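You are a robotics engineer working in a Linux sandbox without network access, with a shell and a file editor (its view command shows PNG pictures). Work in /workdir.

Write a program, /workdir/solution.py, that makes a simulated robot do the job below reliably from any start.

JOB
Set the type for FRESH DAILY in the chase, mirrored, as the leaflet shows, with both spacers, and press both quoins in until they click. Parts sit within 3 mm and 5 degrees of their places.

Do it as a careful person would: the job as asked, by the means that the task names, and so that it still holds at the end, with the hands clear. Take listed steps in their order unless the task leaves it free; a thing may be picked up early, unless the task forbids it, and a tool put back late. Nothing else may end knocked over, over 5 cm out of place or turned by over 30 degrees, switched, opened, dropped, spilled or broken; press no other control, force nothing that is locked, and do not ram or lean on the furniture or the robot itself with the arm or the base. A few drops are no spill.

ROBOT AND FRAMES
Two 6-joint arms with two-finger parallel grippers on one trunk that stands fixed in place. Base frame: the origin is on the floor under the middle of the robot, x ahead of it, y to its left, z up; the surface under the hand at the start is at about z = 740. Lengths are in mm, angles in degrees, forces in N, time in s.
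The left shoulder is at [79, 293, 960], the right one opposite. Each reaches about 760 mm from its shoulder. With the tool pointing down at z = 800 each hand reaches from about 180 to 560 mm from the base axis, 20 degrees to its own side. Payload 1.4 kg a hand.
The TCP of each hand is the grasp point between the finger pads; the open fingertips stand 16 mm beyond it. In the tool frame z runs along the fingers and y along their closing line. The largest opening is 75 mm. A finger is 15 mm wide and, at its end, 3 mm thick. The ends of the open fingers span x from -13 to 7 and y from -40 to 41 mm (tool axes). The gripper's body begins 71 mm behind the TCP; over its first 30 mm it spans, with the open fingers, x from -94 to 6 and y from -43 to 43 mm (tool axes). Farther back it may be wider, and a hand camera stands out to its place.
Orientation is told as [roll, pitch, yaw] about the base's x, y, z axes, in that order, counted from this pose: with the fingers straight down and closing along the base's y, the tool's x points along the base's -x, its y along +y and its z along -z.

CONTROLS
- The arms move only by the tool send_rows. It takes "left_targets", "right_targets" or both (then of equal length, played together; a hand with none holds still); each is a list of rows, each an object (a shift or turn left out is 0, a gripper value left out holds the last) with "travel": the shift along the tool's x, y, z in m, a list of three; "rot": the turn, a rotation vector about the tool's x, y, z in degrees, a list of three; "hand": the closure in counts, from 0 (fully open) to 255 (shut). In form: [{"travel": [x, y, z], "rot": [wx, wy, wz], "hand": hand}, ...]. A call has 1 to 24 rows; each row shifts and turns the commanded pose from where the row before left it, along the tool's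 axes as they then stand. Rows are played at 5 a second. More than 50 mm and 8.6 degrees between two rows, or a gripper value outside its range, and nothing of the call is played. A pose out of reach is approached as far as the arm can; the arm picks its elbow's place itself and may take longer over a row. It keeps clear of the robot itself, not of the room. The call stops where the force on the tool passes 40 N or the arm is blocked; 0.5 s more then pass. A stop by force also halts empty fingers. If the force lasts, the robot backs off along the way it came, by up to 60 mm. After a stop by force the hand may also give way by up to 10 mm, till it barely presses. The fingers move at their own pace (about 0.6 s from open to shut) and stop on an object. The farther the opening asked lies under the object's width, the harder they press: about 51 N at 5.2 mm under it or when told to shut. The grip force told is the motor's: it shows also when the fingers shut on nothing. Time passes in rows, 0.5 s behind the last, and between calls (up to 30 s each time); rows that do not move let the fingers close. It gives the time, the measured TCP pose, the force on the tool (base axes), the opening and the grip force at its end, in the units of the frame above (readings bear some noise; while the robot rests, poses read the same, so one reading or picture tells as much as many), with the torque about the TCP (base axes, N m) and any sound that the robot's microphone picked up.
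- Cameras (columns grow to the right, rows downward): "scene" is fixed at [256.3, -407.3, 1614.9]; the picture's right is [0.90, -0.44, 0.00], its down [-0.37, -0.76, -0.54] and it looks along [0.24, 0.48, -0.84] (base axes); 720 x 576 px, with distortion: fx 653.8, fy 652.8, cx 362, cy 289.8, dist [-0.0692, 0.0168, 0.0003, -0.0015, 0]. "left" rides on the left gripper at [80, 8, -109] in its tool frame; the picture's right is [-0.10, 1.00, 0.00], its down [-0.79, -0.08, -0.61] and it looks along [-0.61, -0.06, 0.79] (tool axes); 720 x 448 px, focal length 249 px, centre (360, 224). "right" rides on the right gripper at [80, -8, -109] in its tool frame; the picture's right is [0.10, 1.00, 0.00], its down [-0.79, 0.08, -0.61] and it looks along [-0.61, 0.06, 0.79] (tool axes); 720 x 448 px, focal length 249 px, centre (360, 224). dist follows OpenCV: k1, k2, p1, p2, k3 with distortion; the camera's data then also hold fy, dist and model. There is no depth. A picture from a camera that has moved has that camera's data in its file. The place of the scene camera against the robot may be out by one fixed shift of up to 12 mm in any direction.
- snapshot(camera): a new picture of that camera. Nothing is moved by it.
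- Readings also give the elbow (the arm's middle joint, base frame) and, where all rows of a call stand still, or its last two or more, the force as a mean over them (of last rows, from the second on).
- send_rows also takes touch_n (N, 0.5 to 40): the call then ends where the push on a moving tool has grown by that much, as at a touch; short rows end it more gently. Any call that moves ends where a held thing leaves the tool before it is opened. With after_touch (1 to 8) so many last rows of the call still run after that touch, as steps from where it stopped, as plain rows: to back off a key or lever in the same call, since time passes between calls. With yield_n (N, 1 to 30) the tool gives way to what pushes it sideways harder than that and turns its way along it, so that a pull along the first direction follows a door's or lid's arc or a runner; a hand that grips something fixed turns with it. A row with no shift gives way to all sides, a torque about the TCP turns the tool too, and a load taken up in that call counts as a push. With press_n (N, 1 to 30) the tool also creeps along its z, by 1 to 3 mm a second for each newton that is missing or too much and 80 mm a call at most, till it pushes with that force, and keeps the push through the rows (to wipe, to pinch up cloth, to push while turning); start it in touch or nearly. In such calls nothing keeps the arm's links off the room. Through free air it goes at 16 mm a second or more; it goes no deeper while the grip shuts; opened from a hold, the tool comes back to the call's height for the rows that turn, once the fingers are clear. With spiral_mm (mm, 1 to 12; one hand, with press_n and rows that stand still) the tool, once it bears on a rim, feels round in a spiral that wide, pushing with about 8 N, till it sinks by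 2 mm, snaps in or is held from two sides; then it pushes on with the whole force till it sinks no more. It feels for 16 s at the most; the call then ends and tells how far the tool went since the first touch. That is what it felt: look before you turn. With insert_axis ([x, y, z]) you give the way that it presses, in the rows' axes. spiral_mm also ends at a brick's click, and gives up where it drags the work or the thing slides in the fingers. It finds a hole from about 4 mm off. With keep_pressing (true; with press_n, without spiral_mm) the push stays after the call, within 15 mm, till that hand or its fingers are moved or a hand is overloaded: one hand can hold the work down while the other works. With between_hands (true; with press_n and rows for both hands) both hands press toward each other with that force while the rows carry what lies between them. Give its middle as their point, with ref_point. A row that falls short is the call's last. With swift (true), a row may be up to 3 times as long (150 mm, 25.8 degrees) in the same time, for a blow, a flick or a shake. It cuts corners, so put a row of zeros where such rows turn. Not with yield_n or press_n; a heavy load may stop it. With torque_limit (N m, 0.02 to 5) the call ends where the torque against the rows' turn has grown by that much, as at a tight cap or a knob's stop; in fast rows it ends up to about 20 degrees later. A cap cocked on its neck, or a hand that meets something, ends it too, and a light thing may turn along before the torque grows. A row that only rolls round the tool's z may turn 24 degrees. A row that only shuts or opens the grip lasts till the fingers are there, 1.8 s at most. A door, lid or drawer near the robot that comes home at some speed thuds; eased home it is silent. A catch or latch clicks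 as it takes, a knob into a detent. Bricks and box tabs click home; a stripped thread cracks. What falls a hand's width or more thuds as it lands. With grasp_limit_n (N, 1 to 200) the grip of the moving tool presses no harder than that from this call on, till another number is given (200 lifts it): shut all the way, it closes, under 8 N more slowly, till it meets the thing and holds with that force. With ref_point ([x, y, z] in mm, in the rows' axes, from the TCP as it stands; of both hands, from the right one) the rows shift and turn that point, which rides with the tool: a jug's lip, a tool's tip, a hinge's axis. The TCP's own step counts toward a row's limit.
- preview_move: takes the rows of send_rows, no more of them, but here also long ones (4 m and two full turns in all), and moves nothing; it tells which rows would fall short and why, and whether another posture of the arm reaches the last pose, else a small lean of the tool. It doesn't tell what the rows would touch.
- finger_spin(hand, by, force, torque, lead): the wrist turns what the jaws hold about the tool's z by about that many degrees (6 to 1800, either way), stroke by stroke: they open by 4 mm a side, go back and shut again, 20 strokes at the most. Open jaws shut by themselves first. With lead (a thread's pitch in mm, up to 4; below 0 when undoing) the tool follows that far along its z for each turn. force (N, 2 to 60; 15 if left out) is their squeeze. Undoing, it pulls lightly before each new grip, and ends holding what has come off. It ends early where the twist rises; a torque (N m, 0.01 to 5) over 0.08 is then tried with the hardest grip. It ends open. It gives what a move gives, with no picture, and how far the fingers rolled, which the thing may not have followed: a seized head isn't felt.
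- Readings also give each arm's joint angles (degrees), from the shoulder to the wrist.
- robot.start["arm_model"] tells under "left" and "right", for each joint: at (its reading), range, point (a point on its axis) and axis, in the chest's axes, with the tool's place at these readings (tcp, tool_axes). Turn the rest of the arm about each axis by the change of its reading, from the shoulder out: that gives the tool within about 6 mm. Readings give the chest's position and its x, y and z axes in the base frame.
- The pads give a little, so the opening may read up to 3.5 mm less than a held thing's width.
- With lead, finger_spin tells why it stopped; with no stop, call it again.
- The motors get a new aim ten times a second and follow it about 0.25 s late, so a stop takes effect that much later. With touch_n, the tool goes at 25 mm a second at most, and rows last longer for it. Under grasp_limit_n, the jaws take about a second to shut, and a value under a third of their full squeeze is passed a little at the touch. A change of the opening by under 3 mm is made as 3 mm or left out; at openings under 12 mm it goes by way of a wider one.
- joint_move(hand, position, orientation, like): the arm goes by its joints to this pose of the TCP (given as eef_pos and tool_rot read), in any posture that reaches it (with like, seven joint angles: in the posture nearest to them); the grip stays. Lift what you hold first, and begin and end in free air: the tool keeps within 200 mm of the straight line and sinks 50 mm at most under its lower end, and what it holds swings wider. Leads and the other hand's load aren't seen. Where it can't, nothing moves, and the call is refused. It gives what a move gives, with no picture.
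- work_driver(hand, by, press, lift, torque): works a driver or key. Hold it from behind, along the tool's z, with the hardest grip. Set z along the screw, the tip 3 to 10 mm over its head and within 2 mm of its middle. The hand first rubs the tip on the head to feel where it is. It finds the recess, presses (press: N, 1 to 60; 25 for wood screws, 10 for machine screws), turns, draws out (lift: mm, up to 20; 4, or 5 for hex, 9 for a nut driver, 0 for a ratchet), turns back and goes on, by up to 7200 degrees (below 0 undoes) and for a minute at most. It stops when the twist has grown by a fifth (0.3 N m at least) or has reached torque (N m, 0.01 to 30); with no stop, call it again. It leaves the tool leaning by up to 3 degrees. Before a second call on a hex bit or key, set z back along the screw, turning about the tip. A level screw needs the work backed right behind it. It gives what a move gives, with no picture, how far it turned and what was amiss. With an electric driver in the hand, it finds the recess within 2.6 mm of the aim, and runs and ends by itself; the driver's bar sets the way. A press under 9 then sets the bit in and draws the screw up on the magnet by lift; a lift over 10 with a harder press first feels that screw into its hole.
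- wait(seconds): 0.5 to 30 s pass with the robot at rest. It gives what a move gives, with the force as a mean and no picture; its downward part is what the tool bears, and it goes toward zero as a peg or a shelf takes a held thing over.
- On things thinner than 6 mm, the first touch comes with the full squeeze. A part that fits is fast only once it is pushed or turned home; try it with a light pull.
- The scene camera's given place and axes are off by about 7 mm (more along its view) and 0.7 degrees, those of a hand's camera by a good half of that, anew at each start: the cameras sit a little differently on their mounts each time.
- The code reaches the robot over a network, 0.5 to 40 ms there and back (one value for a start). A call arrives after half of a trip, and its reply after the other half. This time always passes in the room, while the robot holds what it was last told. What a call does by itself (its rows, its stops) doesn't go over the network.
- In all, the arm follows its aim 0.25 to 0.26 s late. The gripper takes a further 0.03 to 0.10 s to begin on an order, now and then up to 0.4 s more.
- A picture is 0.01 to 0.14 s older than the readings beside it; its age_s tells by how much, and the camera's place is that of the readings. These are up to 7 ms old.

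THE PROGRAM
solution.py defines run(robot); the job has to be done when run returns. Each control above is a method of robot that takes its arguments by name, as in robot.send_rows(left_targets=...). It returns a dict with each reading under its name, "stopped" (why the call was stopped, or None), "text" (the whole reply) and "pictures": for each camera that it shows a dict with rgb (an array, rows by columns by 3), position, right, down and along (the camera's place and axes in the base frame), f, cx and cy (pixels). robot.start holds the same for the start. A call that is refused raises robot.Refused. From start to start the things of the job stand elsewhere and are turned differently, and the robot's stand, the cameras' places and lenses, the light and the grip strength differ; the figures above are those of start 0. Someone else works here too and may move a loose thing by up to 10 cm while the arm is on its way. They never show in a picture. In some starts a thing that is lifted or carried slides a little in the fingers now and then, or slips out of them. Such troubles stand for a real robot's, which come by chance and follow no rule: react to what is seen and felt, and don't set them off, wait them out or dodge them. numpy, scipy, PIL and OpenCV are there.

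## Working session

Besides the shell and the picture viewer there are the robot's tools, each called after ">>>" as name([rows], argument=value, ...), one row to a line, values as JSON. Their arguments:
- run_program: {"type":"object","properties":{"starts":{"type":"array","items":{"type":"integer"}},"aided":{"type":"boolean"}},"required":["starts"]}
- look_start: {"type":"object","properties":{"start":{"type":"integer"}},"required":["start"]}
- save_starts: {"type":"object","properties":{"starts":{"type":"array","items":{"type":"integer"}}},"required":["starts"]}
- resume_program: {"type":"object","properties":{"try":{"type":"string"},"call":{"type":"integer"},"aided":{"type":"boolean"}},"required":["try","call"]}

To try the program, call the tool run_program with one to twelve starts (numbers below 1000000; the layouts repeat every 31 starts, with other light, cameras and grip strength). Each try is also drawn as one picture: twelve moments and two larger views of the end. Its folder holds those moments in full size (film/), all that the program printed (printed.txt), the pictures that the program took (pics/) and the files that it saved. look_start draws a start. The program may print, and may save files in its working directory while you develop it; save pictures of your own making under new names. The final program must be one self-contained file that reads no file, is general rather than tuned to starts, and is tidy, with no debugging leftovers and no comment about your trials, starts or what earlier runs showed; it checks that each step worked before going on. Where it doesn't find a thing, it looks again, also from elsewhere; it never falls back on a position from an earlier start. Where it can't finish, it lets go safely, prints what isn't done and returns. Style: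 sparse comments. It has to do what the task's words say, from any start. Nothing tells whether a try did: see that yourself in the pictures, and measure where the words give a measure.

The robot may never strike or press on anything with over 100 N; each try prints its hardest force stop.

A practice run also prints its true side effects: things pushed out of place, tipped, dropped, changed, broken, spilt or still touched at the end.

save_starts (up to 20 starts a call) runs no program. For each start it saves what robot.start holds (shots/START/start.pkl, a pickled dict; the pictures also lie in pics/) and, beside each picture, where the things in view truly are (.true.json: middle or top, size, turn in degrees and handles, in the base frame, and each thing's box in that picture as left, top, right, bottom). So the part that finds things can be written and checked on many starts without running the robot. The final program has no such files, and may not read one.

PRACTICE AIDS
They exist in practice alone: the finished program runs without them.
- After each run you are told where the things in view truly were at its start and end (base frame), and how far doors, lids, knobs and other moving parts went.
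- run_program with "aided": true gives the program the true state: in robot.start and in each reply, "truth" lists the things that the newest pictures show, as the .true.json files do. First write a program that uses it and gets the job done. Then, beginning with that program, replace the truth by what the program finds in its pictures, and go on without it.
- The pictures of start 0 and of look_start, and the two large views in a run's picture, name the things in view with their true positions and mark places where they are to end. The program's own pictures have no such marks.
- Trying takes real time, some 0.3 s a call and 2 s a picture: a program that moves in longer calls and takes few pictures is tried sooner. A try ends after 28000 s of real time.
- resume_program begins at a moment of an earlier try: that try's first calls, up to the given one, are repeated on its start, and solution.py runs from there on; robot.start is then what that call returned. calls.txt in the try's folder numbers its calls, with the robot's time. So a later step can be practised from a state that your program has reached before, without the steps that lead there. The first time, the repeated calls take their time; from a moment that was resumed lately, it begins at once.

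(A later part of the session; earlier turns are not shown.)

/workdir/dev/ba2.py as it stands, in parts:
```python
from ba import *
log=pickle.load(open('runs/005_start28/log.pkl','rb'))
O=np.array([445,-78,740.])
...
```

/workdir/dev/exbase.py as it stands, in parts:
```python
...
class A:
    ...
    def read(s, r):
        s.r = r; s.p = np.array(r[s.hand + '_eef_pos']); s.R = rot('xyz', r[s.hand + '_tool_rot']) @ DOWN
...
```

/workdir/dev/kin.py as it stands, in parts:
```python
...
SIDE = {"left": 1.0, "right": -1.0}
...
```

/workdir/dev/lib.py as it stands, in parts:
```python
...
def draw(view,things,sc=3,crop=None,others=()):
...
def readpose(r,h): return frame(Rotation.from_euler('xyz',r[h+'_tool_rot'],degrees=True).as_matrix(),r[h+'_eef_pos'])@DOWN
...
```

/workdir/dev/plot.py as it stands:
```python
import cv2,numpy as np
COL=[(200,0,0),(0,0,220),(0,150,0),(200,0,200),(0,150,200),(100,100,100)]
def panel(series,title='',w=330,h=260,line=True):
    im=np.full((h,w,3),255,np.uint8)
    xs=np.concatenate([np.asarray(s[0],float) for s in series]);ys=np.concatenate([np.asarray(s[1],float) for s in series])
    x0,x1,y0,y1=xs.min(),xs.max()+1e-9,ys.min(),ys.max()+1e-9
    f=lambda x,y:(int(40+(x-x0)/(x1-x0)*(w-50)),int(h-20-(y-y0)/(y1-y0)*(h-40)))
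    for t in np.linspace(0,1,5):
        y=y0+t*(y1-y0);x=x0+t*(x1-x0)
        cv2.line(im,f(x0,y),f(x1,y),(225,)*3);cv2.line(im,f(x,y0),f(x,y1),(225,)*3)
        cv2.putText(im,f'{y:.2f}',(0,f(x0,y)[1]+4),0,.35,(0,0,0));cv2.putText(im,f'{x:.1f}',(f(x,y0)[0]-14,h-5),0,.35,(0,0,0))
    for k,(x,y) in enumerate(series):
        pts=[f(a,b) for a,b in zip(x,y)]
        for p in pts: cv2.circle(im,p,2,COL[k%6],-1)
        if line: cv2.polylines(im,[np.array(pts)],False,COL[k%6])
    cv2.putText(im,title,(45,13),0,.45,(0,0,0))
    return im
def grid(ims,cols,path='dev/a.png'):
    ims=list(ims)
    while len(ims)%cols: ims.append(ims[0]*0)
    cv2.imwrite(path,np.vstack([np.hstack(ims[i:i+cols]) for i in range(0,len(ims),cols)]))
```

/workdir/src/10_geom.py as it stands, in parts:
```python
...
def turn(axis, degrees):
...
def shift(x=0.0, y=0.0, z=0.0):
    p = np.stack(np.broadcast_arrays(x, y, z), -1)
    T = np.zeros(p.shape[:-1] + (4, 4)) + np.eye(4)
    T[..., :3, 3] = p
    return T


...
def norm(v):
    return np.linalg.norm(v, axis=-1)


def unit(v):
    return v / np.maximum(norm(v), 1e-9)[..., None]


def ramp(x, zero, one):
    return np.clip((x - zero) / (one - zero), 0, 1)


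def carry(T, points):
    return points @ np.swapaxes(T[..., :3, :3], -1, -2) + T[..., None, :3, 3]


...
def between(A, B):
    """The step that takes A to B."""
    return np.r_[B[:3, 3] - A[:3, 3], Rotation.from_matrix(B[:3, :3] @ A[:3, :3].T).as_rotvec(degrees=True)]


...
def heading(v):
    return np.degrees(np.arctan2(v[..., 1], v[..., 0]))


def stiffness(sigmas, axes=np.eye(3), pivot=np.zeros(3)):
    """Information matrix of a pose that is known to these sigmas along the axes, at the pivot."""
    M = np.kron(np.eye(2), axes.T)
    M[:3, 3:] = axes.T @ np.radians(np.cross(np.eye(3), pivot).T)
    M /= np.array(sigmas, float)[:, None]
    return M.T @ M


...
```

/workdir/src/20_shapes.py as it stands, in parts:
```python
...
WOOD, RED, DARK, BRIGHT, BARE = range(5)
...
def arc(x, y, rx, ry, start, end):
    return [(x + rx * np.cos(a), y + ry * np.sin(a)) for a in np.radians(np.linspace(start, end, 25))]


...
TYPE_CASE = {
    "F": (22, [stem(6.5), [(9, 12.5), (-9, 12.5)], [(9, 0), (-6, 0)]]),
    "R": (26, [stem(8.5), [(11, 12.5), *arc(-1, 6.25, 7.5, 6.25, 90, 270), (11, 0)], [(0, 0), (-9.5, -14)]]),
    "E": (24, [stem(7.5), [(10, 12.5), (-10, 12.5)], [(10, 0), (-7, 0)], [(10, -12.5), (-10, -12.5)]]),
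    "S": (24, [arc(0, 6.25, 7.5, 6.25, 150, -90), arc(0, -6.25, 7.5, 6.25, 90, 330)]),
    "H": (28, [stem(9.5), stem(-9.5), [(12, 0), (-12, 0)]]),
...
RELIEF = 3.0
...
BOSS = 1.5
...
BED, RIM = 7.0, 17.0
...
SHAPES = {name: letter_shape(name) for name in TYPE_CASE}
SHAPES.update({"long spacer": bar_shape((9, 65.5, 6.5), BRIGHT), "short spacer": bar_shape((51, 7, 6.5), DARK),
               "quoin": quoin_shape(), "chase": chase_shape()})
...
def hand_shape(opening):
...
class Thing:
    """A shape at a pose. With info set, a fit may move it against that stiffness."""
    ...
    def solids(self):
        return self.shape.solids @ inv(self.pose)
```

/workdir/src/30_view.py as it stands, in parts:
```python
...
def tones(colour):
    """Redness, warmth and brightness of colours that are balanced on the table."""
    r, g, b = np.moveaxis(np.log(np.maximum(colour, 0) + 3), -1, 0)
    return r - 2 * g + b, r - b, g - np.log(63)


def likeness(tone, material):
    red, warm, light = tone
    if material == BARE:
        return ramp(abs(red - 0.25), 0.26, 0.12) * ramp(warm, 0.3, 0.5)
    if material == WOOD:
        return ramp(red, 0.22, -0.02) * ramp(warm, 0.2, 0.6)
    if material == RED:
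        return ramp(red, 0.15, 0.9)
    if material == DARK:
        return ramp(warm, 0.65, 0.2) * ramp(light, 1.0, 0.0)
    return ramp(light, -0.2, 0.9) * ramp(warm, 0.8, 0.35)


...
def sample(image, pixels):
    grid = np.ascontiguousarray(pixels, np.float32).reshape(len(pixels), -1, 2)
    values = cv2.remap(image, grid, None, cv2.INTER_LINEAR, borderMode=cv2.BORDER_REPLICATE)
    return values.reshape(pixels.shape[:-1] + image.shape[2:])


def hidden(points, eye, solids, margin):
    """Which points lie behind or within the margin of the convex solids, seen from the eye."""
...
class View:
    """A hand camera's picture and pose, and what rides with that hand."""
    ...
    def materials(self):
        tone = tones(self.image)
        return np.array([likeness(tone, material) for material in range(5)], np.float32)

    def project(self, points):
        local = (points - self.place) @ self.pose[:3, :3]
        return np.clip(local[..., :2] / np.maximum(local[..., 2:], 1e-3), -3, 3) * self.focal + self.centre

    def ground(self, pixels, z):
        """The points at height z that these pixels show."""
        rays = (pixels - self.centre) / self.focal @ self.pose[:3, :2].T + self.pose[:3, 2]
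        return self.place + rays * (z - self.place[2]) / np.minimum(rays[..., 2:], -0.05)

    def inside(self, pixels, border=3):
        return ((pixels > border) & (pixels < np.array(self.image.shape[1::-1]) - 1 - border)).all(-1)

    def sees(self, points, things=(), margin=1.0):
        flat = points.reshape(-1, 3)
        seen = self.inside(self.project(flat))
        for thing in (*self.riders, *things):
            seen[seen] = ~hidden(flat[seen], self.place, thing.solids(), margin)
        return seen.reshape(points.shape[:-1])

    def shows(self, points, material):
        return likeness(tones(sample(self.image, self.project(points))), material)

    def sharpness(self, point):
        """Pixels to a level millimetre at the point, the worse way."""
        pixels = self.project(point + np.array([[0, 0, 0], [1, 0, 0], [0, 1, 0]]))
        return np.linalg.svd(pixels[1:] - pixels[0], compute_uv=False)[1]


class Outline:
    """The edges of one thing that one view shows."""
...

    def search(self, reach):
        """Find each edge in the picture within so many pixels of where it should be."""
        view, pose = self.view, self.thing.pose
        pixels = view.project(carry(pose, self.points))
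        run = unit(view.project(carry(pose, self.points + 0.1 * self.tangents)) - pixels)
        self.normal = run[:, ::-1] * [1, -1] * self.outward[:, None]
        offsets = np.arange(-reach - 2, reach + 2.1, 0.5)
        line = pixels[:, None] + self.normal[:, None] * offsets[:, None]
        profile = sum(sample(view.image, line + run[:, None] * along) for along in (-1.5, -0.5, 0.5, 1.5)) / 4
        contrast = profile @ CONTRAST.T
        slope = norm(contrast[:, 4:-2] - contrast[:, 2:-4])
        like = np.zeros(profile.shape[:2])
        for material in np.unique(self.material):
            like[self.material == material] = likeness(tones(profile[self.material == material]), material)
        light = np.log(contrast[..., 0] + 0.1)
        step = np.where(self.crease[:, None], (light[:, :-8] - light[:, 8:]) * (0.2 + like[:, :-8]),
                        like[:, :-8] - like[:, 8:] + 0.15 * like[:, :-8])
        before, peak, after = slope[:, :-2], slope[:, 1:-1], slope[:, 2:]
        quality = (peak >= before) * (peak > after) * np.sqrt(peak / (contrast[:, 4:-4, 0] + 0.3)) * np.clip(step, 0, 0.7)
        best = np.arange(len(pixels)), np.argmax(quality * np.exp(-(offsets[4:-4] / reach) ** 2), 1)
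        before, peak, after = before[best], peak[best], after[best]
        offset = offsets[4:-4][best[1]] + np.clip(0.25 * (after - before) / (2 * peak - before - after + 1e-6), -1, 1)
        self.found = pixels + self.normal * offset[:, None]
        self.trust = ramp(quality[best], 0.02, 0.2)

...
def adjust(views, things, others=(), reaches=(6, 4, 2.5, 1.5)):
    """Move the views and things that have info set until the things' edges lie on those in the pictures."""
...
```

View /workdir/dev/a.png

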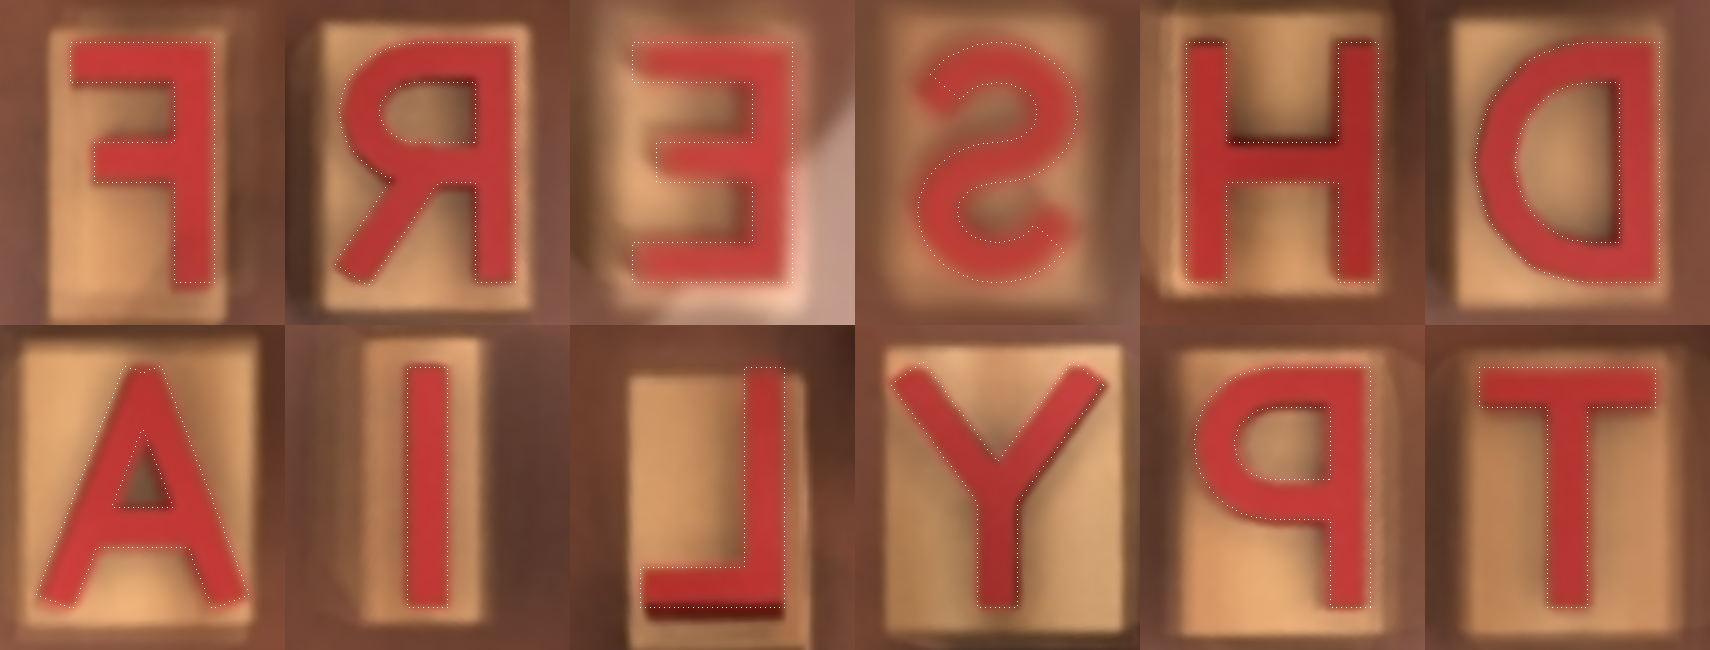

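```bash
cd /workdir; sed -i 's/arc(0, 6.25, 7.5, 6.25, 150, -90), arc(0, -6.25, 7.5, 6.25, 90, 330)/arc(0, 6.25, 7.5, 6.25, 170, -90), arc(0, -6.25, 7.5, 6.25, 90, 350)/' src/20_shapes.py
cat > src/40_find.py <<'E'
# ---------------------------------------------------------------- finding things in a picture

PATCH = np.stack(np.meshgrid(np.arange(-24.0, 25), np.arange(-24.0, 25), 0.0), -1)[:, :, 0]
YAWS = np.arange(0, 360, 6)
RESTS = [np.eye(4), turn("x", 90), turn("y", 90), turn("x", 180), turn("x", -90), turn("y", -90)]
LEVEL = stiffness([5, 5, 0.01, 0.01, 0.01, 10])


def standard(values):
    return unit(values - values.mean(-1, keepdims=True))


def glyph_at(name, points):
    return sample(SHAPES[name].glyph.astype(np.float32), (points[..., :2] + 24) * 10)


def centroid(weights):
    return np.tensordot(weights, PATCH, 2) / max(weights.sum(), 1e-6)


@functools.cache
def glyph_templates(name):
    middle = centroid(glyph_at(name, PATCH))
    turned = [cv2.GaussianBlur(glyph_at(name, middle + PATCH @ R), (0, 0), 1.3) for R in turn("z", YAWS)[:, :3, :3]]
    return middle, standard(np.reshape(turned, (len(YAWS), -1)))


def glyph_match(view, thing):
    """How well the red on a block's face agrees with its letter."""
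    ray = (thing.place - view.place) @ thing.pose[:3, :3]
    depths = np.linspace(0, RELIEF, 3) / max(-ray[2], 0.3 * norm(ray))
    expected = np.max([glyph_at(thing.kind, PATCH + depth * ray) for depth in depths], 0)
    expected = cv2.GaussianBlur(expected, (0, 0), max(0.5, norm(ray) / view.focal))
    face = (abs(PATCH) <= (19, 14, 0)).all(-1)
    return standard(expected[face]) @ standard(view.shows(carry(thing.pose, PATCH + 14 * UP), RED)[face])


def boss_evidence(view, quoin):
    """Above zero where the brass boss is on the face that the pose gives it, below where it is opposite."""
    evidence = 0.0
    for sign in (1, -1):
        spots = [[(x + dx, dy, sign * 11.25 - BOSS / 2) for dx in (-2, 0, 2) for dy in (-2, 0, 2)] for x in (0, -11, 11)]
        spots = carry(quoin.pose, np.array(spots))
        pixels = view.project(spots)
        facing = sign * quoin.pose[:3, 2] @ unit(view.place - spots[0, 4])
        if view.sees(spots).all():
            red, warm, _ = tones(sample(view.image, pixels).mean(1))
            yellow = (warm - red) / 2
            size = 18 * facing * view.focal / norm(view.place - quoin.place)
            evidence += sign * ramp(size, 5, 12) * np.clip((yellow[0] - yellow[1:].mean()) / 0.12 - 1, -0.7, 2)
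    return evidence


def patches(view, material, z):
    """Outlines of the patches of a material, as if they lay at height z."""
    mask = cv2.morphologyEx(np.uint8(view.materials[material] > 0.5), cv2.MORPH_CLOSE, np.ones((3, 3)))
    for contour in cv2.findContours(mask, cv2.RETR_LIST, cv2.CHAIN_APPROX_SIMPLE)[0]:
        if cv2.contourArea(contour, oriented=True) < -20 and view.inside(contour, 0).all():
            outline = view.ground(contour[:, 0], z)
            if view.sharpness(outline.mean(0)) > 0.35:
                yield outline


def rectangle(outline):
    """Middle, heading, length and width of the smallest rectangle round an outline."""
    middle, (a, b), angle = cv2.minAreaRect(outline[:, :2].astype(np.float32))
    return np.r_[middle, outline[0, 2]], angle + 90 * (b > a), max(a, b), min(a, b)


def lies_on_table(view, middle, yaw, length, width):
    ring = np.array([(x, y, 0) for x, y in arc(0, 0, 0.6 * length + 18, 0.6 * width + 18, 0, 345)])
    return view.shows(carry(shift(*middle) @ turn("z", yaw), ring), BARE).mean() > 0.35


def fitted(view, thing, others, info=LEVEL):
    thing.info = info
    adjust([view], [thing], others, (4, 2.5, 1.5))
    thing.clarity = view.sharpness(thing.place)
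    thing.score = glyph_match(view, thing) * (0.8 + 0.2 * thing.support) if thing.kind in TYPE_CASE else thing.support
    return thing


def letter_guesses(view, outline):
    middle = rectangle(outline)[0]
    for _ in range(2):
        hull = cv2.convexHull(np.int32(np.round(outline - middle)[:, :2] + 24))
        own = cv2.dilate(cv2.fillConvexPoly(np.zeros(PATCH.shape[:2], np.uint8), hull, 1), np.ones((5, 5)))
        red = view.shows(middle + PATCH, RED) * own
        middle = middle + centroid(red ** 2)
    scores = np.array([glyph_templates(name)[1] @ standard(red.ravel()) for name in TYPE_CASE])
    for index in np.argsort(-scores.max(1))[:3]:
        if scores[index].max() > max(0.6, scores.max() - 0.06):
            name = list(TYPE_CASE)[index]
            pose = shift(*middle[:2], middle[2] - 13) @ turn("z", YAWS[scores[index].argmax()])
            yield Thing(name, pose @ shift(*-glyph_templates(name)[0]))


def bar_guesses(view, outline, kinds):
    for kind, rest in itertools.product(kinds, RESTS[:3]):
        x, y, height = 2 * abs(rest[:3, :3]) @ SHAPES[kind].half
        z = TABLE + (height if kind == "quoin" else 0.7 * height)
        middle, yaw, length, width = rectangle(view.ground(view.project(outline), z))
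        if abs(np.log((length + 2) / max(x, y))) < 0.22 and 0.65 * min(x, y) < width + 2 < 1.3 * min(x, y) + height:
            yield Thing(kind, shift(*middle[:2], TABLE + height / 2) @ turn("z", yaw + 90 * (y > x)) @ rest)


def unexplained(view, outline, things):
    return view.sees(outline, things, 2.5).mean() > 0.7


def find_parts(view, known):
    """The loose parts in a view that are not among the known things."""
    found = []
    for material, z, kinds in ((RED, 27, None), (BRIGHT, 15, ("quoin", "long spacer")), (DARK, 9, ("short spacer",))):
        for outline in patches(view, material, TABLE + z):
            box = rectangle(outline)
            if 18 < box[2] < 165 and box[3] < 45 and unexplained(view, outline, known + found) and lies_on_table(view, *box):
                guesses = bar_guesses(view, outline, kinds) if kinds else letter_guesses(view, outline)
                best = max((fitted(view, guess, known) for guess in guesses), key=lambda t: t.score, default=None)
                if best and best.score > (0.3 if kinds else 0.5):
                    found.append(best)
    return found


def best_shift(view, things, others, radius):
    """The shift in pixels that best lays the things' outlines on the picture, their middle and the match."""
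    outlines = [o for o in (Outline(view, thing, others) for thing in things) if len(o.points)]
    weight = sum(o.weight @ ~o.crease for o in outlines)
    if weight < 8:
        return np.zeros(2), things[0].place, 0.0
    steps = np.arange(-radius, radius + 1, 2)
    shifts = np.stack(np.meshgrid(steps, steps), -1).reshape(-1, 2)
    total = np.zeros(len(shifts))
    for o in outlines:
        pixels, _ = o.lay()
        for material, sign in itertools.product(np.unique(o.material[~o.crease]), (1, -1)):
            rows = (o.material == material) & ~o.crease
            total += sign * o.weight[rows] @ sample(view.materials[material], (pixels - 2 * sign * o.normal)[rows, None] + shifts)
    best = np.argmax(total * (1 - 0.15 * (norm(shifts) / radius) ** 2))
    return shifts[best], np.vstack([carry(o.thing.pose, o.points) for o in outlines]).mean(0), total[best] / weight


def find_chase(view):
    guesses = []
    for outline in patches(view, BRIGHT, TABLE + BED):
        middle, yaw, length, width = rectangle(outline)
        if 125 < length < 200 and 65 < width < 120:
            guesses += [Thing("chase", shift(*middle[:2], TABLE) @ turn("z", yaw + half)) for half in (0, 180)]
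    for guess in guesses:
        guess.info = stiffness([10, 10, 10, 4, 4, 10])
        adjust([view], [guess], reaches=(12, 8, 5, 3, 2, 1.5))
    return max((g for g in guesses if g.support > 0.5), key=lambda g: g.support, default=None)
E
python3 - <<'E'
s=open('src/30_view.py').read()
a=s.index("    def search(self");b=s.index("        offsets = np.arange(-reach")
s=s[:a]+'''    def lay(self):
        """Where the edges should be in the picture, and which way they run."""
        pixels = self.view.project(carry(self.thing.pose, self.points))
        run = unit(self.view.project(carry(self.thing.pose, self.points + 0.1 * self.tangents)) - pixels)
        self.normal = run[:, ::-1] * [1, -1] * self.outward[:, None]
        return pixels, run

    def search(self, reach):
        """Find each edge in the picture within so many pixels of where it should be."""
        pixels, run = self.lay()
'''+s[b:]
s=s.replace("sum(sample(view.image, line","sum(sample(self.view.image, line")
open('src/30_view.py','w').write(s)
E
sed -i '1i import os;os.environ["OMP_NUM_THREADS"]=os.environ["OPENBLAS_NUM_THREADS"]="1"' dev/lib.py
cat > dev/t.py <<'E'
from lib import *
from collections import Counter
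C=Counter();errs=[];boss=[];sc={}
for s in range(31):
  d=pickle.load(open(f'shots/{s}/start.pkl','rb'))
  tr=[t for t in map(true_thing,json.load(open(f'shots/{s}/pics/000_scene.true.json'))['things']) if t]
  for h in SIDE:
    T=readpose(d,h);v=View(d['pictures'][h]);v.pose=inv(T)@v.pose
    hand=Thing('hand',np.eye(4),hand_shape(75.0));v.riders=[hand];v.info=stiffness([2.2,2.2,5,.22,.22,.22],v.pose[:3,:3])
    adjust([v],[hand],reaches=(14,10,6,4,2.5,1.5));M=v.pose;v.pose=T@M;hand.pose=T
    t0=time.time();f=find_parts(v,[]);t1=time.time()-t0
    for t in f: t.info=stiffness([40,40,.01,.01,.01,10])
    v.info=stiffness([.1,.1,5,3,3,.1]);adjust([v],f,reaches=(4,3,3,2.5,1.5));hand.pose=v.pose@inv(M)
    f=find_parts(v,[]);ch=find_chase(v)
    pairs=[];used=set()
    for t in f:
        m=min(tr,key=lambda a:norm(a.place-t.place));dd=norm(m.place-t.place)
        ang=min(norm(between(t.pose@S,m.pose)[3:]) for S in (t.shape.symmetries if t.kind!='quoin' else SHAPES['long spacer'].symmetries))
        ok=dd<35 and m.kind==t.kind and ang<15
        C[ok]+=1;used.add(m)
        if ok: pairs.append((t,m));sc.setdefault(t.kind,[]).append(t.score)
        else: print(s,h,'wrong',t.kind,m.kind,int(dd),int(ang),np.array([t.score,t.support,t.clarity]),v.project(t.place).round())
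        if ok and t.kind=='quoin': boss.append(boss_evidence(v,t)*np.sign(t.pose[:3,2]@m.pose[:3,2]))
    for m in tr:
        cs=carry(m.pose,np.array(list(itertools.product((1,-1),repeat=3)))*m.shape.half)
        if m not in used and v.sees(cs,margin=8).all() and v.inside(v.project(cs),20).all() and v.sharpness(m.place)>.45: print(s,h,'missed',m.kind,v.project(m.place).round(),round(v.sharpness(m.place),2))
    if ch: C['chase']+=1;print(s,h,'chase',round(heading(ch.pose[:3,0])),round(ch.support,2)) if abs(heading(ch.pose[:3,0]))>10 else 0
    if len(pairs)>=4:
        a=np.array([t.place for t,m in pairs]);b=np.array([m.place for t,m in pairs]);za=(a-a.mean(0))@[1,1j,0];zb=(b-b.mean(0))@[1,1j,0]
        G=shift(*b.mean(0)[:2])@turn('z',np.degrees(np.angle(za.conj()@zb)))@shift(*-a.mean(0)[:2])
        errs.append(np.r_[between(T,G@hand.pose),norm((carry(G,a)-b)[:,:2]).mean(),t1])
print(C);errs=np.array(errs);print(errs[:14]);print(errs.mean(0),errs.std(0));print(np.sort(boss));print({k:(round(min(a),2),round(np.median(a),2)) for k,a in sc.items()})
E
time python3 dev/t.py 2>&1 | sed 's/np.float64//g'
```

```text
0 left wrong long spacer long spacer 36 5 [0.51 0.51 0.42] [153. 207.]
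1 left wrong P R 21 0 [0.68 0.58 0.47] [236. 210.]
1 left wrong Y A 30 179 [0.73 0.65 0.44] [ 69. 192.]
2 left wrong short spacer short spacer 6 90 [0.87 0.87 0.6 ] [250. 174.]
2 right wrong L E 3 3 [0.73 0.65 0.38] [598. 231.]
2 right wrong T H 4 88 [0.61 0.44 0.46] [599. 193.]
2 right wrong short spacer short spacer 3 90 [0.67 0.67 0.41] [673. 192.]
3 left wrong I L 10 5 [0.76 0.45 0.4 ] [275. 216.]
3 left wrong I P 10 3 [0.69 0.39 0.4 ] [164. 188.]
3 left wrong I D 12 1 [0.64 0.45 0.56] [459. 147.]
3 left missed H [345. 180.] 0.52
3 right wrong short spacer short spacer 12 90 [0.59 0.59 0.37] [595. 228.]
4 right wrong quoin P 77 89 [0.46 0.46 1.02] [378.  25.]
5 left wrong I F 26 4 [0.75 0.51 0.38] [231. 237.]
5 left wrong F P 25 3 [0.65 0.5  0.46] [162. 183.]
5 left wrong P R 17 4 [0.77 0.66 0.53] [522. 173.]
5 left wrong short spacer short spacer 10 90 [0.94 0.94 0.53] [331. 195.]
5 right wrong P R 9 1 [0.78 0.69 0.4 ] [646. 220.]
5 right missed L [365. 205.] 0.55
7 left wrong quoin quoin 7 90 [0.86 0.86 0.66] [279. 110.]
7 left wrong short spacer short spacer 10 90 [0.88 0.88 0.55] [499. 150.]
8 left wrong T R 75 110 [0.77 0.79 0.46] [174. 223.]
8 right wrong T H 29 87 [0.64 0.4  0.38] [682. 195.]
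8 right wrong T R 59 112 [0.76 0.71 0.43] [619. 187.]
9 left wrong long spacer R 25 85 [0.8  0.8  0.36] [ 65. 233.]
9 left wrong short spacer short spacer 21 90 [0.83 0.83 0.48] [ 68. 175.]
9 right wrong T E 7 5 [0.74 0.41 0.39] [493. 249.]
9 right wrong T F 12 6 [0.64 0.41 0.48] [469. 217.]
9 right wrong T H 24 93 [0.65 0.4  0.36] [698. 198.]
10 left wrong S D 9 46 [0.55 0.39 0.35] [214. 238.]
10 right wrong I H 11 1 [0.59 0.53 0.35] [597. 222.]
10 right wrong I H 17 1 [0.76 0.46 0.35] [607. 222.]
10 right missed Y [511. 178.] 0.48
10 right chase 90 0.57
11 left wrong F E 19 2 [0.69 0.61 0.46] [198. 194.]
11 left wrong short spacer short spacer 19 90 [0.87 0.87 0.54] [193. 155.]
11 left wrong short spacer T 169 114 [0.69 0.69 0.82] [453.  37.]
11 left missed S [165. 187.] 0.46
11 right wrong I H 16 1 [0.66 0.47 0.38] [318. 251.]
11 right wrong short spacer short spacer 6 90 [0.92 0.92 0.65] [393. 148.]
12 left wrong I E 13 1 [0.72 0.36 0.39] [133. 236.]
12 left missed short spacer [104. 157.] 0.54
12 right wrong Y A 17 176 [0.76 0.57 0.39] [530. 234.]
12 right wrong P R 11 0 [0.74 0.65 0.58] [515. 163.]
13 left wrong short spacer short spacer 12 90 [0.76 0.76 0.64] [199. 124.]
13 left wrong short spacer A 152 84 [0.5  0.5  0.88] [363.  70.]
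14 left wrong F R 18 0 [0.73 0.61 0.39] [148. 243.]
14 right wrong L D 31 14 [0.66 0.5  0.51] [575. 151.]
14 right wrong short spacer short spacer 11 90 [0.92 0.92 0.58] [344. 170.]
15 left wrong I H 8 4 [0.65 0.47 0.47] [193. 218.]
15 left wrong I H 20 2 [0.72 0.44 0.47] [180. 215.]
15 left wrong T H 80 13 [0.79 0.78 0.56] [189. 177.]
15 right wrong T H 24 90 [0.7  0.47 0.36] [545. 206.]
15 right wrong P R 19 3 [0.74 0.68 0.41] [514. 191.]
15 right wrong T L 78 15 [0.75 0.76 0.4 ] [584. 177.]
15 right missed A [395. 189.] 0.48
16 left wrong L E 20 1 [0.67 0.6  0.43] [ 90. 214.]
16 right wrong I F 22 6 [0.77 0.42 0.37] [535. 250.]
17 right wrong I D 2 1 [0.75 0.48 0.49] [405. 193.]
17 right wrong I H 6 2 [0.75 0.4  0.39] [587. 193.]
17 right wrong short spacer short spacer 8 90 [0.97 0.97 0.67] [389. 122.]
17 right missed L [496. 180.] 0.47
18 left wrong I E 26 0 [0.74 0.44 0.54] [133. 139.]
18 left missed D [361. 211.] 0.47
18 left missed I [96. 81.] 0.64
18 right wrong L D 24 7 [0.58 0.59 0.42] [489. 237.]
18 right wrong R R 38 4 [0.72 0.63 0.4 ] [582. 231.]
18 right wrong S S 36 2 [0.78 0.71 0.48] [608. 190.]
19 left wrong D D 19 136 [0.56 0.42 0.45] [124. 188.]
19 left wrong T D 43 169 [0.7  0.67 0.48] [153. 182.]
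19 left wrong short spacer Y 597 103 [0.4  0.4  0.76] [614.  30.]
19 right wrong Y A 6 176 [0.7  0.6  0.41] [481. 222.]
19 right wrong I D 8 1 [0.77 0.45 0.5 ] [497. 182.]
19 right wrong short spacer short spacer 10 90 [0.93 0.93 0.75] [332. 104.]
20 left wrong E D 18 2 [0.51 0.55 0.48] [258. 190.]
21 left missed long spacer [104. 110.] 0.62
21 right wrong L E 11 2 [0.76 0.71 0.51] [543. 219.]
22 left wrong I H 10 2 [0.7  0.45 0.37] [236. 242.]
23 left wrong I L 16 5 [0.74 0.43 0.39] [177. 224.]
23 left missed T [362. 200.] 0.53
23 right wrong short spacer short spacer 9 90 [0.77 0.77 0.39] [641. 214.]
24 left wrong I I 35 1 [0.7  0.61 0.35] [139. 246.]
24 left wrong P R 23 0 [0.75 0.74 0.47] [233. 217.]
24 left wrong Y A 33 177 [0.74 0.59 0.4 ] [115. 218.]
24 right wrong short spacer short spacer 14 90 [0.77 0.77 0.4 ] [311. 250.]
25 left missed short spacer [371. 175.] 0.61
25 right wrong T H 9 84 [0.63 0.34 0.47] [543. 165.]
25 right missed L [471. 179.] 0.48
26 left wrong Y T 4 125 [0.56 0.26 0.53] [350. 211.]
27 left wrong T H 2 89 [0.63 0.42 0.43] [394. 239.]
27 left wrong short spacer short spacer 2 89 [0.84 0.84 0.63] [129. 116.]
27 right wrong short spacer short spacer 6 90 [0.77 0.77 0.52] [594. 173.]
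28 left missed quoin [232. 176.] 0.48
28 right wrong L Y 23 48 [0.65 0.36 0.42] [616. 201.]
29 left wrong I H 5 0 [0.73 0.47 0.42] [238. 216.]
29 left wrong F E 14 1 [0.66 0.6  0.39] [160. 211.]
29 left missed T [354. 202.] 0.49
30 left missed long spacer [144. 100.] 0.65
30 right wrong I H 12 4 [0.65 0.47 0.4 ] [541. 227.]
30 right wrong I H 11 1 [0.77 0.47 0.4 ] [553. 225.]
30 right wrong I Y 7 19 [0.58 0.37 0.46] [598. 191.]
Counter({np.True_: 402, np.False_: 84, 'chase': 1})
[[  1.7  -14.5    3.35  -0.5   -1.44  -3.13   4.25   0.22]
 [ -5.99  -7.78   1.19   0.72   1.25  -1.24   2.67   0.09]
 [ -1.45   0.38   6.75   1.26   0.78  -1.29   1.89   0.14]
 [ -4.15  10.07   3.2    1.48   1.84  -2.56   3.29   0.12]
 [ 13.39  -1.63   3.02   0.06  -0.33   1.82   1.03   0.11]
 [  0.98   2.81   4.64   1.72  -0.93  -3.68   2.41   0.13]
 [ -0.74   4.71   5.19  -0.1   -1.18   0.74   1.43   0.15]
 [ -5.5    1.52   4.95   0.71   1.42  -4.01   2.05   0.15]
 [  2.63  -5.11   3.11  -1.68  -0.13   0.64   1.93   0.13]
 [  0.88   2.63   3.87   1.19  -1.02  -1.66   1.99   0.12]
 [ -0.25  -6.24   6.45  -1.74  -1.55   2.45   1.12   0.15]
 [ -4.43 -12.17   3.94  -2.2    0.12  -0.7    4.55   0.11]
 [  3.86   2.32   7.28   0.47  -0.38  -2.36   1.56   0.15]
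 [ -4.88  -9.82   1.13  -2.29   0.69  -0.55   1.19   0.09]]
[ 0.33 -0.09  3.22 -0.06 -0.11 -0.59  2.19  0.11] [5.91 7.39 1.99 1.24 1.2  2.29 0.97 0.03]
[ 0.    0.   -0.   -0.    0.    0.    0.    0.    0.    0.   -0.   -0.    0.    0.    0.    0.    0.    0.   -0.   -0.   -0.    0.    0.    0.    0.    0.   -0.   -0.   -0.    0.    0.    0.    0.
  0.   -0.    0.01  0.02  0.04  0.04  0.05  0.06  0.06  0.07  0.08  0.09  0.09  0.11  0.13  0.15  0.17  0.38  0.41  0.44  0.46  0.53]
{'A': ((0.76), (0.83)), 'T': ((0.73), (0.82)), 'P': ((0.7), (0.82)), 'I': ((0.65), (0.81)), 'D': ((0.72), (0.84)), 'R': ((0.72), (0.83)), 'Y': ((0.74), (0.87)), 'quoin': ((0.52), (0.66)), 'short spacer': ((0.57), (0.82)), 'E': ((0.7), (0.8)), 'F': ((0.72), (0.83)), 'S': ((0.72), (0.87)), 'long spacer': ((0.54), (0.79)), 'H': ((0.75), (0.84)), 'L': ((0.77), (0.84))}
real	0m18.663s
user	0m18.351s
sys	0m0.287s
```

```bash
cd /workdir; cp dev/t.py dev/tfind.py; cat > dev/t.py <<'E'
from lib import *
ims=[];ms=[]
for s,h,u in [(3,'left',(459,147)),(5,'left',(522,173)),(12,'right',(515,163)),(18,'left',(133,139)),(15,'left',(189,177)),(19,'right',(481,222)),(4,'right',(378,31)),(21,'left',(104,110))]:
    v=View(pickle.load(open(f'shots/{s}/start.pkl','rb'))['pictures'][h]);c=np.s_[u[1]-30:u[1]+30,u[0]-30:u[0]+30]
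    ims.append(cv2.resize(v.image[c][...,::-1].clip(0,255).astype(np.uint8),(190,190),interpolation=cv2.INTER_CUBIC))
    ms.append(cv2.resize(np.uint8(np.dstack([v.materials[m][c] for m in (BRIGHT,WOOD,RED)])*255),(190,190),interpolation=0))
grid(ims+ms,8)
E
python3 dev/t.py
```

```text
(no output)
```

View /workdir/dev/a.png

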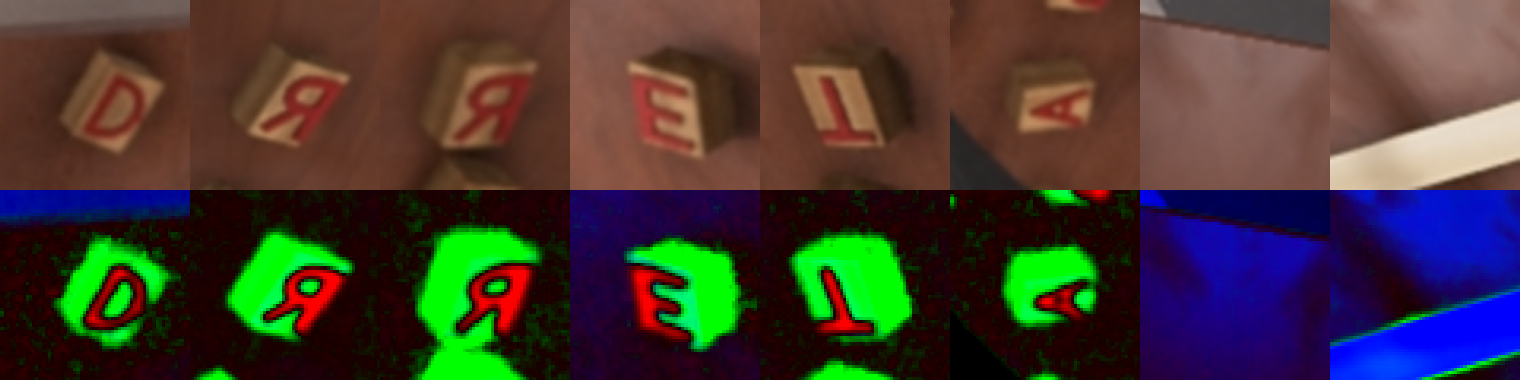

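```bash
cd /workdir; python3 - <<'E'
s=open('src/30_view.py').read()
s=s.replace("return ramp(red, 0.15, 0.9)","return ramp(red, 0.1, 0.7)")
s=s.replace("return ramp(light, -0.2, 0.9) * ramp(warm, 0.8, 0.35)","return ramp(light, -0.3, 0.8) * ramp(red + warm, 0.7, 0.25)")
s=s.replace("return ramp(warm, 0.65, 0.2) * ramp(light, 1.0, 0.0)","return ramp(red + warm, 0.85, 0.25) * ramp(light, 0.9, -0.1)")
open('src/30_view.py','w').write(s)
s=open('src/40_find.py').read()
a=s.index("def glyph_at");b=s.index("def boss_evidence")
s=s[:a]+'''def glyph_at(name, points):
    return sample(SHAPES[name].glyph, (points[..., :2] + 24) * 10).astype(np.float32)


def ink(view, points):
    """1 on a red stroke, 0 on wood and about a third on the table."""
    return ramp(tones(sample(view.image, view.project(points)))[0], -0.07, 0.8)


@functools.cache
def glyph_templates():
    templates = []
    for name, R in itertools.product(TYPE_CASE, turn("z", YAWS)[:, :3, :3]):
        face = (abs(PATCH @ R) <= SHAPES[name].half).all(-1)
        templates.append(cv2.GaussianBlur(glyph_at(name, PATCH @ R) + 0.25 * ~face, (0, 0), 1.3).ravel())
    return standard(np.array(templates, np.float32))


def glyph_match(view, thing):
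    """How well the red on a block's face agrees with its letter."""
    ray = (thing.place - view.place) @ thing.pose[:3, :3]
    depths = np.linspace(0, 0.7 * RELIEF, 3) / max(-ray[2], 0.3 * norm(ray))
    expected = np.max([glyph_at(thing.kind, PATCH + depth * ray) for depth in depths], 0)
    points = carry(thing.pose, PATCH + 14 * UP)
    block = hidden((points + 30 * unit(points - view.place)).reshape(-1, 3), view.place, thing.solids(), 0)
    expected = np.maximum(expected, 0.33 * ~block.reshape(expected.shape))
    expected = cv2.GaussianBlur(expected, (0, 0), max(0.6, norm(ray) / view.focal))
    face = (abs(PATCH) <= (19, 15, 0)).all(-1)
    return standard(expected[face]) @ standard(ink(view, points)[face])


'''+s[b:]
a=s.index("def letter_guesses");b=s.index("def bar_guesses")
s=s[:a]+'''def letter_guesses(view, middle):
    middles = middle + PATCH[20:29:2, 20:29:2].reshape(-1, 3)
    seen = standard(ink(view, middles[:, None] + PATCH.reshape(-1, 3)))
    scores = (glyph_templates() @ seen.T).reshape(len(TYPE_CASE), -1)
    for index in np.argsort(-scores.max(1))[:3]:
        if scores[index].max() > max(0.55, scores.max() - 0.06):
            yaw, spot = divmod(scores[index].argmax(), len(middles))
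            yield Thing(list(TYPE_CASE)[index], shift(*middles[spot] - 13 * UP) @ turn("z", YAWS[yaw]))


'''+s[b:]
s=s.replace("letter_guesses(view, outline)","letter_guesses(view, box[0])").replace("BARE).mean() > 0.35","BARE).mean() > 0.5")
s=s.replace("itertools.product(kinds, RESTS[:3])","itertools.product(kinds, RESTS[:1 if \"short spacer\" in kinds else 3])").replace("ramp(size, 5, 12)","ramp(size, 3, 10)")
open('src/40_find.py','w').write(s)
s=open('dev/tfind.py').read()
s=s.replace("ok=dd<35","ok=dd<45").replace("        else: print(s,h,'wrong'","        elif t.clarity>.45: print(s,h,'wrong'").replace("print(errs[:14]);","").replace("v.sharpness(m.place)>.45","v.sharpness(m.place)>.5")
open('dev/tfind.py','w').write(s)
E
time python3 dev/tfind.py 2>&1 | sed 's/np.float64//g' | tail -40; python3 -c "
import json
for s in (8,15,19): print(s,[t['name'][:9] for t in json.load(open(f'/workdir/shots/{s}/pics/000_scene.true.json'))['things']][10:])"
```

```text
5 right missed L [366. 205.] 0.55
8 left wrong T R 75 110 [0.92 0.8  0.46] [174. 223.]
12 left wrong quoin short spacer 22 1 [0.36 0.36 0.57] [ 91. 142.]
12 left chase -89 0.55
12 right missed I [167. 154.] 0.6
14 right wrong long spacer long spacer 6 90 [0.71 0.71 0.55] [412. 172.]
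15 left wrong T H 79 12 [0.89 0.77 0.56] [189. 177.]
18 left missed I [91. 78.] 0.64
19 left wrong T D 44 168 [0.83 0.67 0.48] [153. 182.]
19 right wrong T D 56 172 [0.87 0.64 0.47] [524. 180.]
21 right wrong long spacer long spacer 42 90 [0.7  0.7  0.52] [621. 169.]
22 right missed E [148.  66.] 0.77
25 left missed L [295. 134.] 0.72
25 left missed short spacer [370. 175.] 0.61
Counter({np.True_: 494, np.False_: 18, 'chase': 1})
[-0.04  0.61  3.37  0.07 -0.09 -0.5   2.15  0.16] [5.53 7.41 1.89 1.31 1.24 2.25 1.05 0.04]
[-0.01  0.    0.    0.    0.    0.    0.    0.    0.    0.    0.    0.    0.    0.    0.    0.    0.    0.    0.    0.    0.01  0.01  0.02  0.02  0.07  0.09  0.12  0.14  0.15  0.16  0.16  0.16  0.21
  0.21  0.22  0.23  0.24  0.26  0.26  0.26  0.26  0.29  0.3   0.31  0.35  0.35  0.35  0.37  0.62  0.63  0.75  0.95  0.98  1.01  1.11]
{'A': ((0.8), (0.9)), 'T': ((0.84), (0.91)), 'P': ((0.84), (0.9)), 'I': ((0.78), (0.91)), 'D': ((0.8), (0.88)), 'R': ((0.79), (0.88)), 'Y': ((0.83), (0.92)), 'quoin': ((0.51), (0.64)), 'long spacer': ((0.53), (0.83)), 'short spacer': ((0.56), (0.79)), 'E': ((0.73), (0.86)), 'F': ((0.8), (0.89)), 'S': ((0.79), (0.9)), 'H': ((0.78), (0.88)), 'L': ((0.81), (0.9))}
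8 ['long spac', 'short spa', 'spring qu', 'spring qu', 'letter p ', 'green wor']
15 ['long spac', 'short spa', 'spring qu', 'spring qu', 'letter p ', 'green wor']
19 ['long spac', 'short spa', 'spring qu', 'spring qu', 'letter p ', 'green wor']
real	0m25.857s
user	0m25.213s
sys	0m0.203s
```

```bash
cd /workdir; cat > dev/t.py <<'E'
from lib import *
log=pickle.load(open('runs/005_start28/log.pkl','rb'))
pics=[log[0]['pictures']['right'],log[1]['pictures']['right']];del log
for s in range(31):
    d=pickle.load(open(f'shots/{s}/start.pkl','rb'))
    P=[t['centre'] for t in json.load(open(f'shots/{s}/pics/000_scene.true.json'))['things'] if t['name'].startswith('letter p')]
    if not P: continue
    c=np.array(P[0])+[200,170,0]
    for h in SIDE:
        v=View(d['pictures'][h]);v.riders=[Thing('hand',readpose(d,h),hand_shape(75))]
        if v.sees(c+np.array([[50,80,0],[-50,80,0],[50,-80,0],[-50,-80,0],[50,0,0]])).all(): pics.append(d['pictures'][h])
print(len(pics));ims=[]
for p in pics[:8]:
    v=View(p);best=None
    for o in patches(v,BRIGHT,747):
        m,yaw,l,w=rectangle(o)
        if 100<l<260 and 50<w<160:
            for half in (0,180):
                g=Thing('chase',shift(*m[:2],740)@turn('z',yaw+half));g.info=stiffness([10,10,10,4,4,10]);adjust([v],[g],reaches=(12,8,5,3,2,1.5));print(round(l),round(w),round(heading(g.pose[:3,0])),round(g.support,2),end=' | ')
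                if abs(heading(g.pose[:3,0]))<20: best=g
    print()
    if best:
        u=v.project(best.place);u=np.clip(u,(120,90),(600,350));ims.append(draw(v,[best],2,(u[0]//1-120,u[1]//1-90,u[0]//1+120,u[1]//1+90)))
grid(ims[:6],3)
E
python3 dev/t.py
```

```text
19
184 112 88 0.06 | 184 112 -91 0.07 | 
190 116 93 0.02 | 190 116 -86 0.02 | 





Traceback (most recent call last):
  File "/workdir/dev/t.py", line 24, in <module>
    grid(ims[:6],3)
    ~~~~^^^^^^^^^^^
  File "/workdir/dev/plot.py", line 21, in grid
    cv2.imwrite(path,np.vstack([np.hstack(ims[i:i+cols]) for i in range(0,len(ims),cols)]))
                     ~~~~~~~~~^^^^^^^^^^^^^^^^^^^^^^^^^^^^^^^^^^^^^^^^^^^^^^^^^^^^^^^^^^^^
ValueError: need at least one array to concatenate
```

View /workdir/dev/a.png

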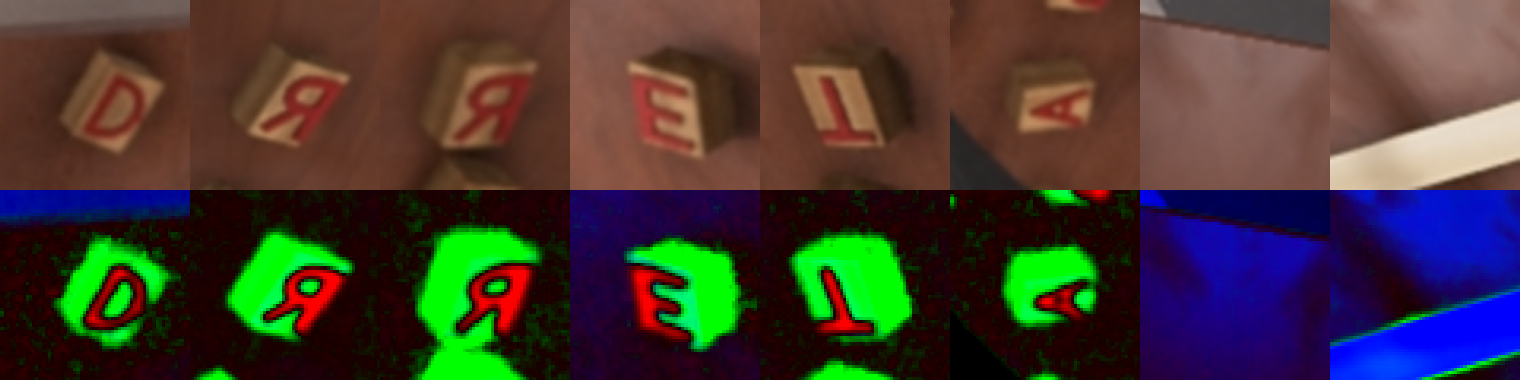

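```bash
cd /workdir; sed -i 's/for half in (0, 180)\]/for half in (90, -90)]/' src/40_find.py; python3 - <<'E'
s=open('dev/t.py').read()
s=s.replace("(0,180)","(90,-90)").replace(".all(): pics.append(d['pictures'][h])",".all(): pics.append(d['pictures'][h]);print(s,round(v.sharpness(c),2),np.array(tones(sample(v.image,v.project(c[None]))))[:,0],end=';')")
open('dev/t.py','w').write(s)
E
python3 dev/t.py
```

```text
0 0.35 [0.04 0.13 0.73];1 0.24 [0.06 0.05 0.31];2 0.29 [0.03 0.11 0.49];8 0.29 [0.05 0.12 1.  ];9 0.3 [0.04 0.12 0.89];9 0.31 [0.02 0.07 0.53];10 0.27 [0.04 0.09 0.73];12 0.41 [0.04 0.13 0.76];14 0.27 [0.05 0.13 0.81];15 0.34 [0.03 0.09 0.94];19 0.29 [0.02 0.13 0.97];19 0.43 [0.04 0.09 0.72];21 0.38 [0.04 0.06 0.64];22 0.45 [0.04 0.13 0.73];22 0.55 [0.03 0.07 0.79];28 0.55 [0.06 0.1  0.75];30 0.52 [0.03 0.09 0.74];19
184 112 -180 0.79 | 184 112 0 0.86 | 
190 116 -179 0.7 | 190 116 1 0.76 | 
```

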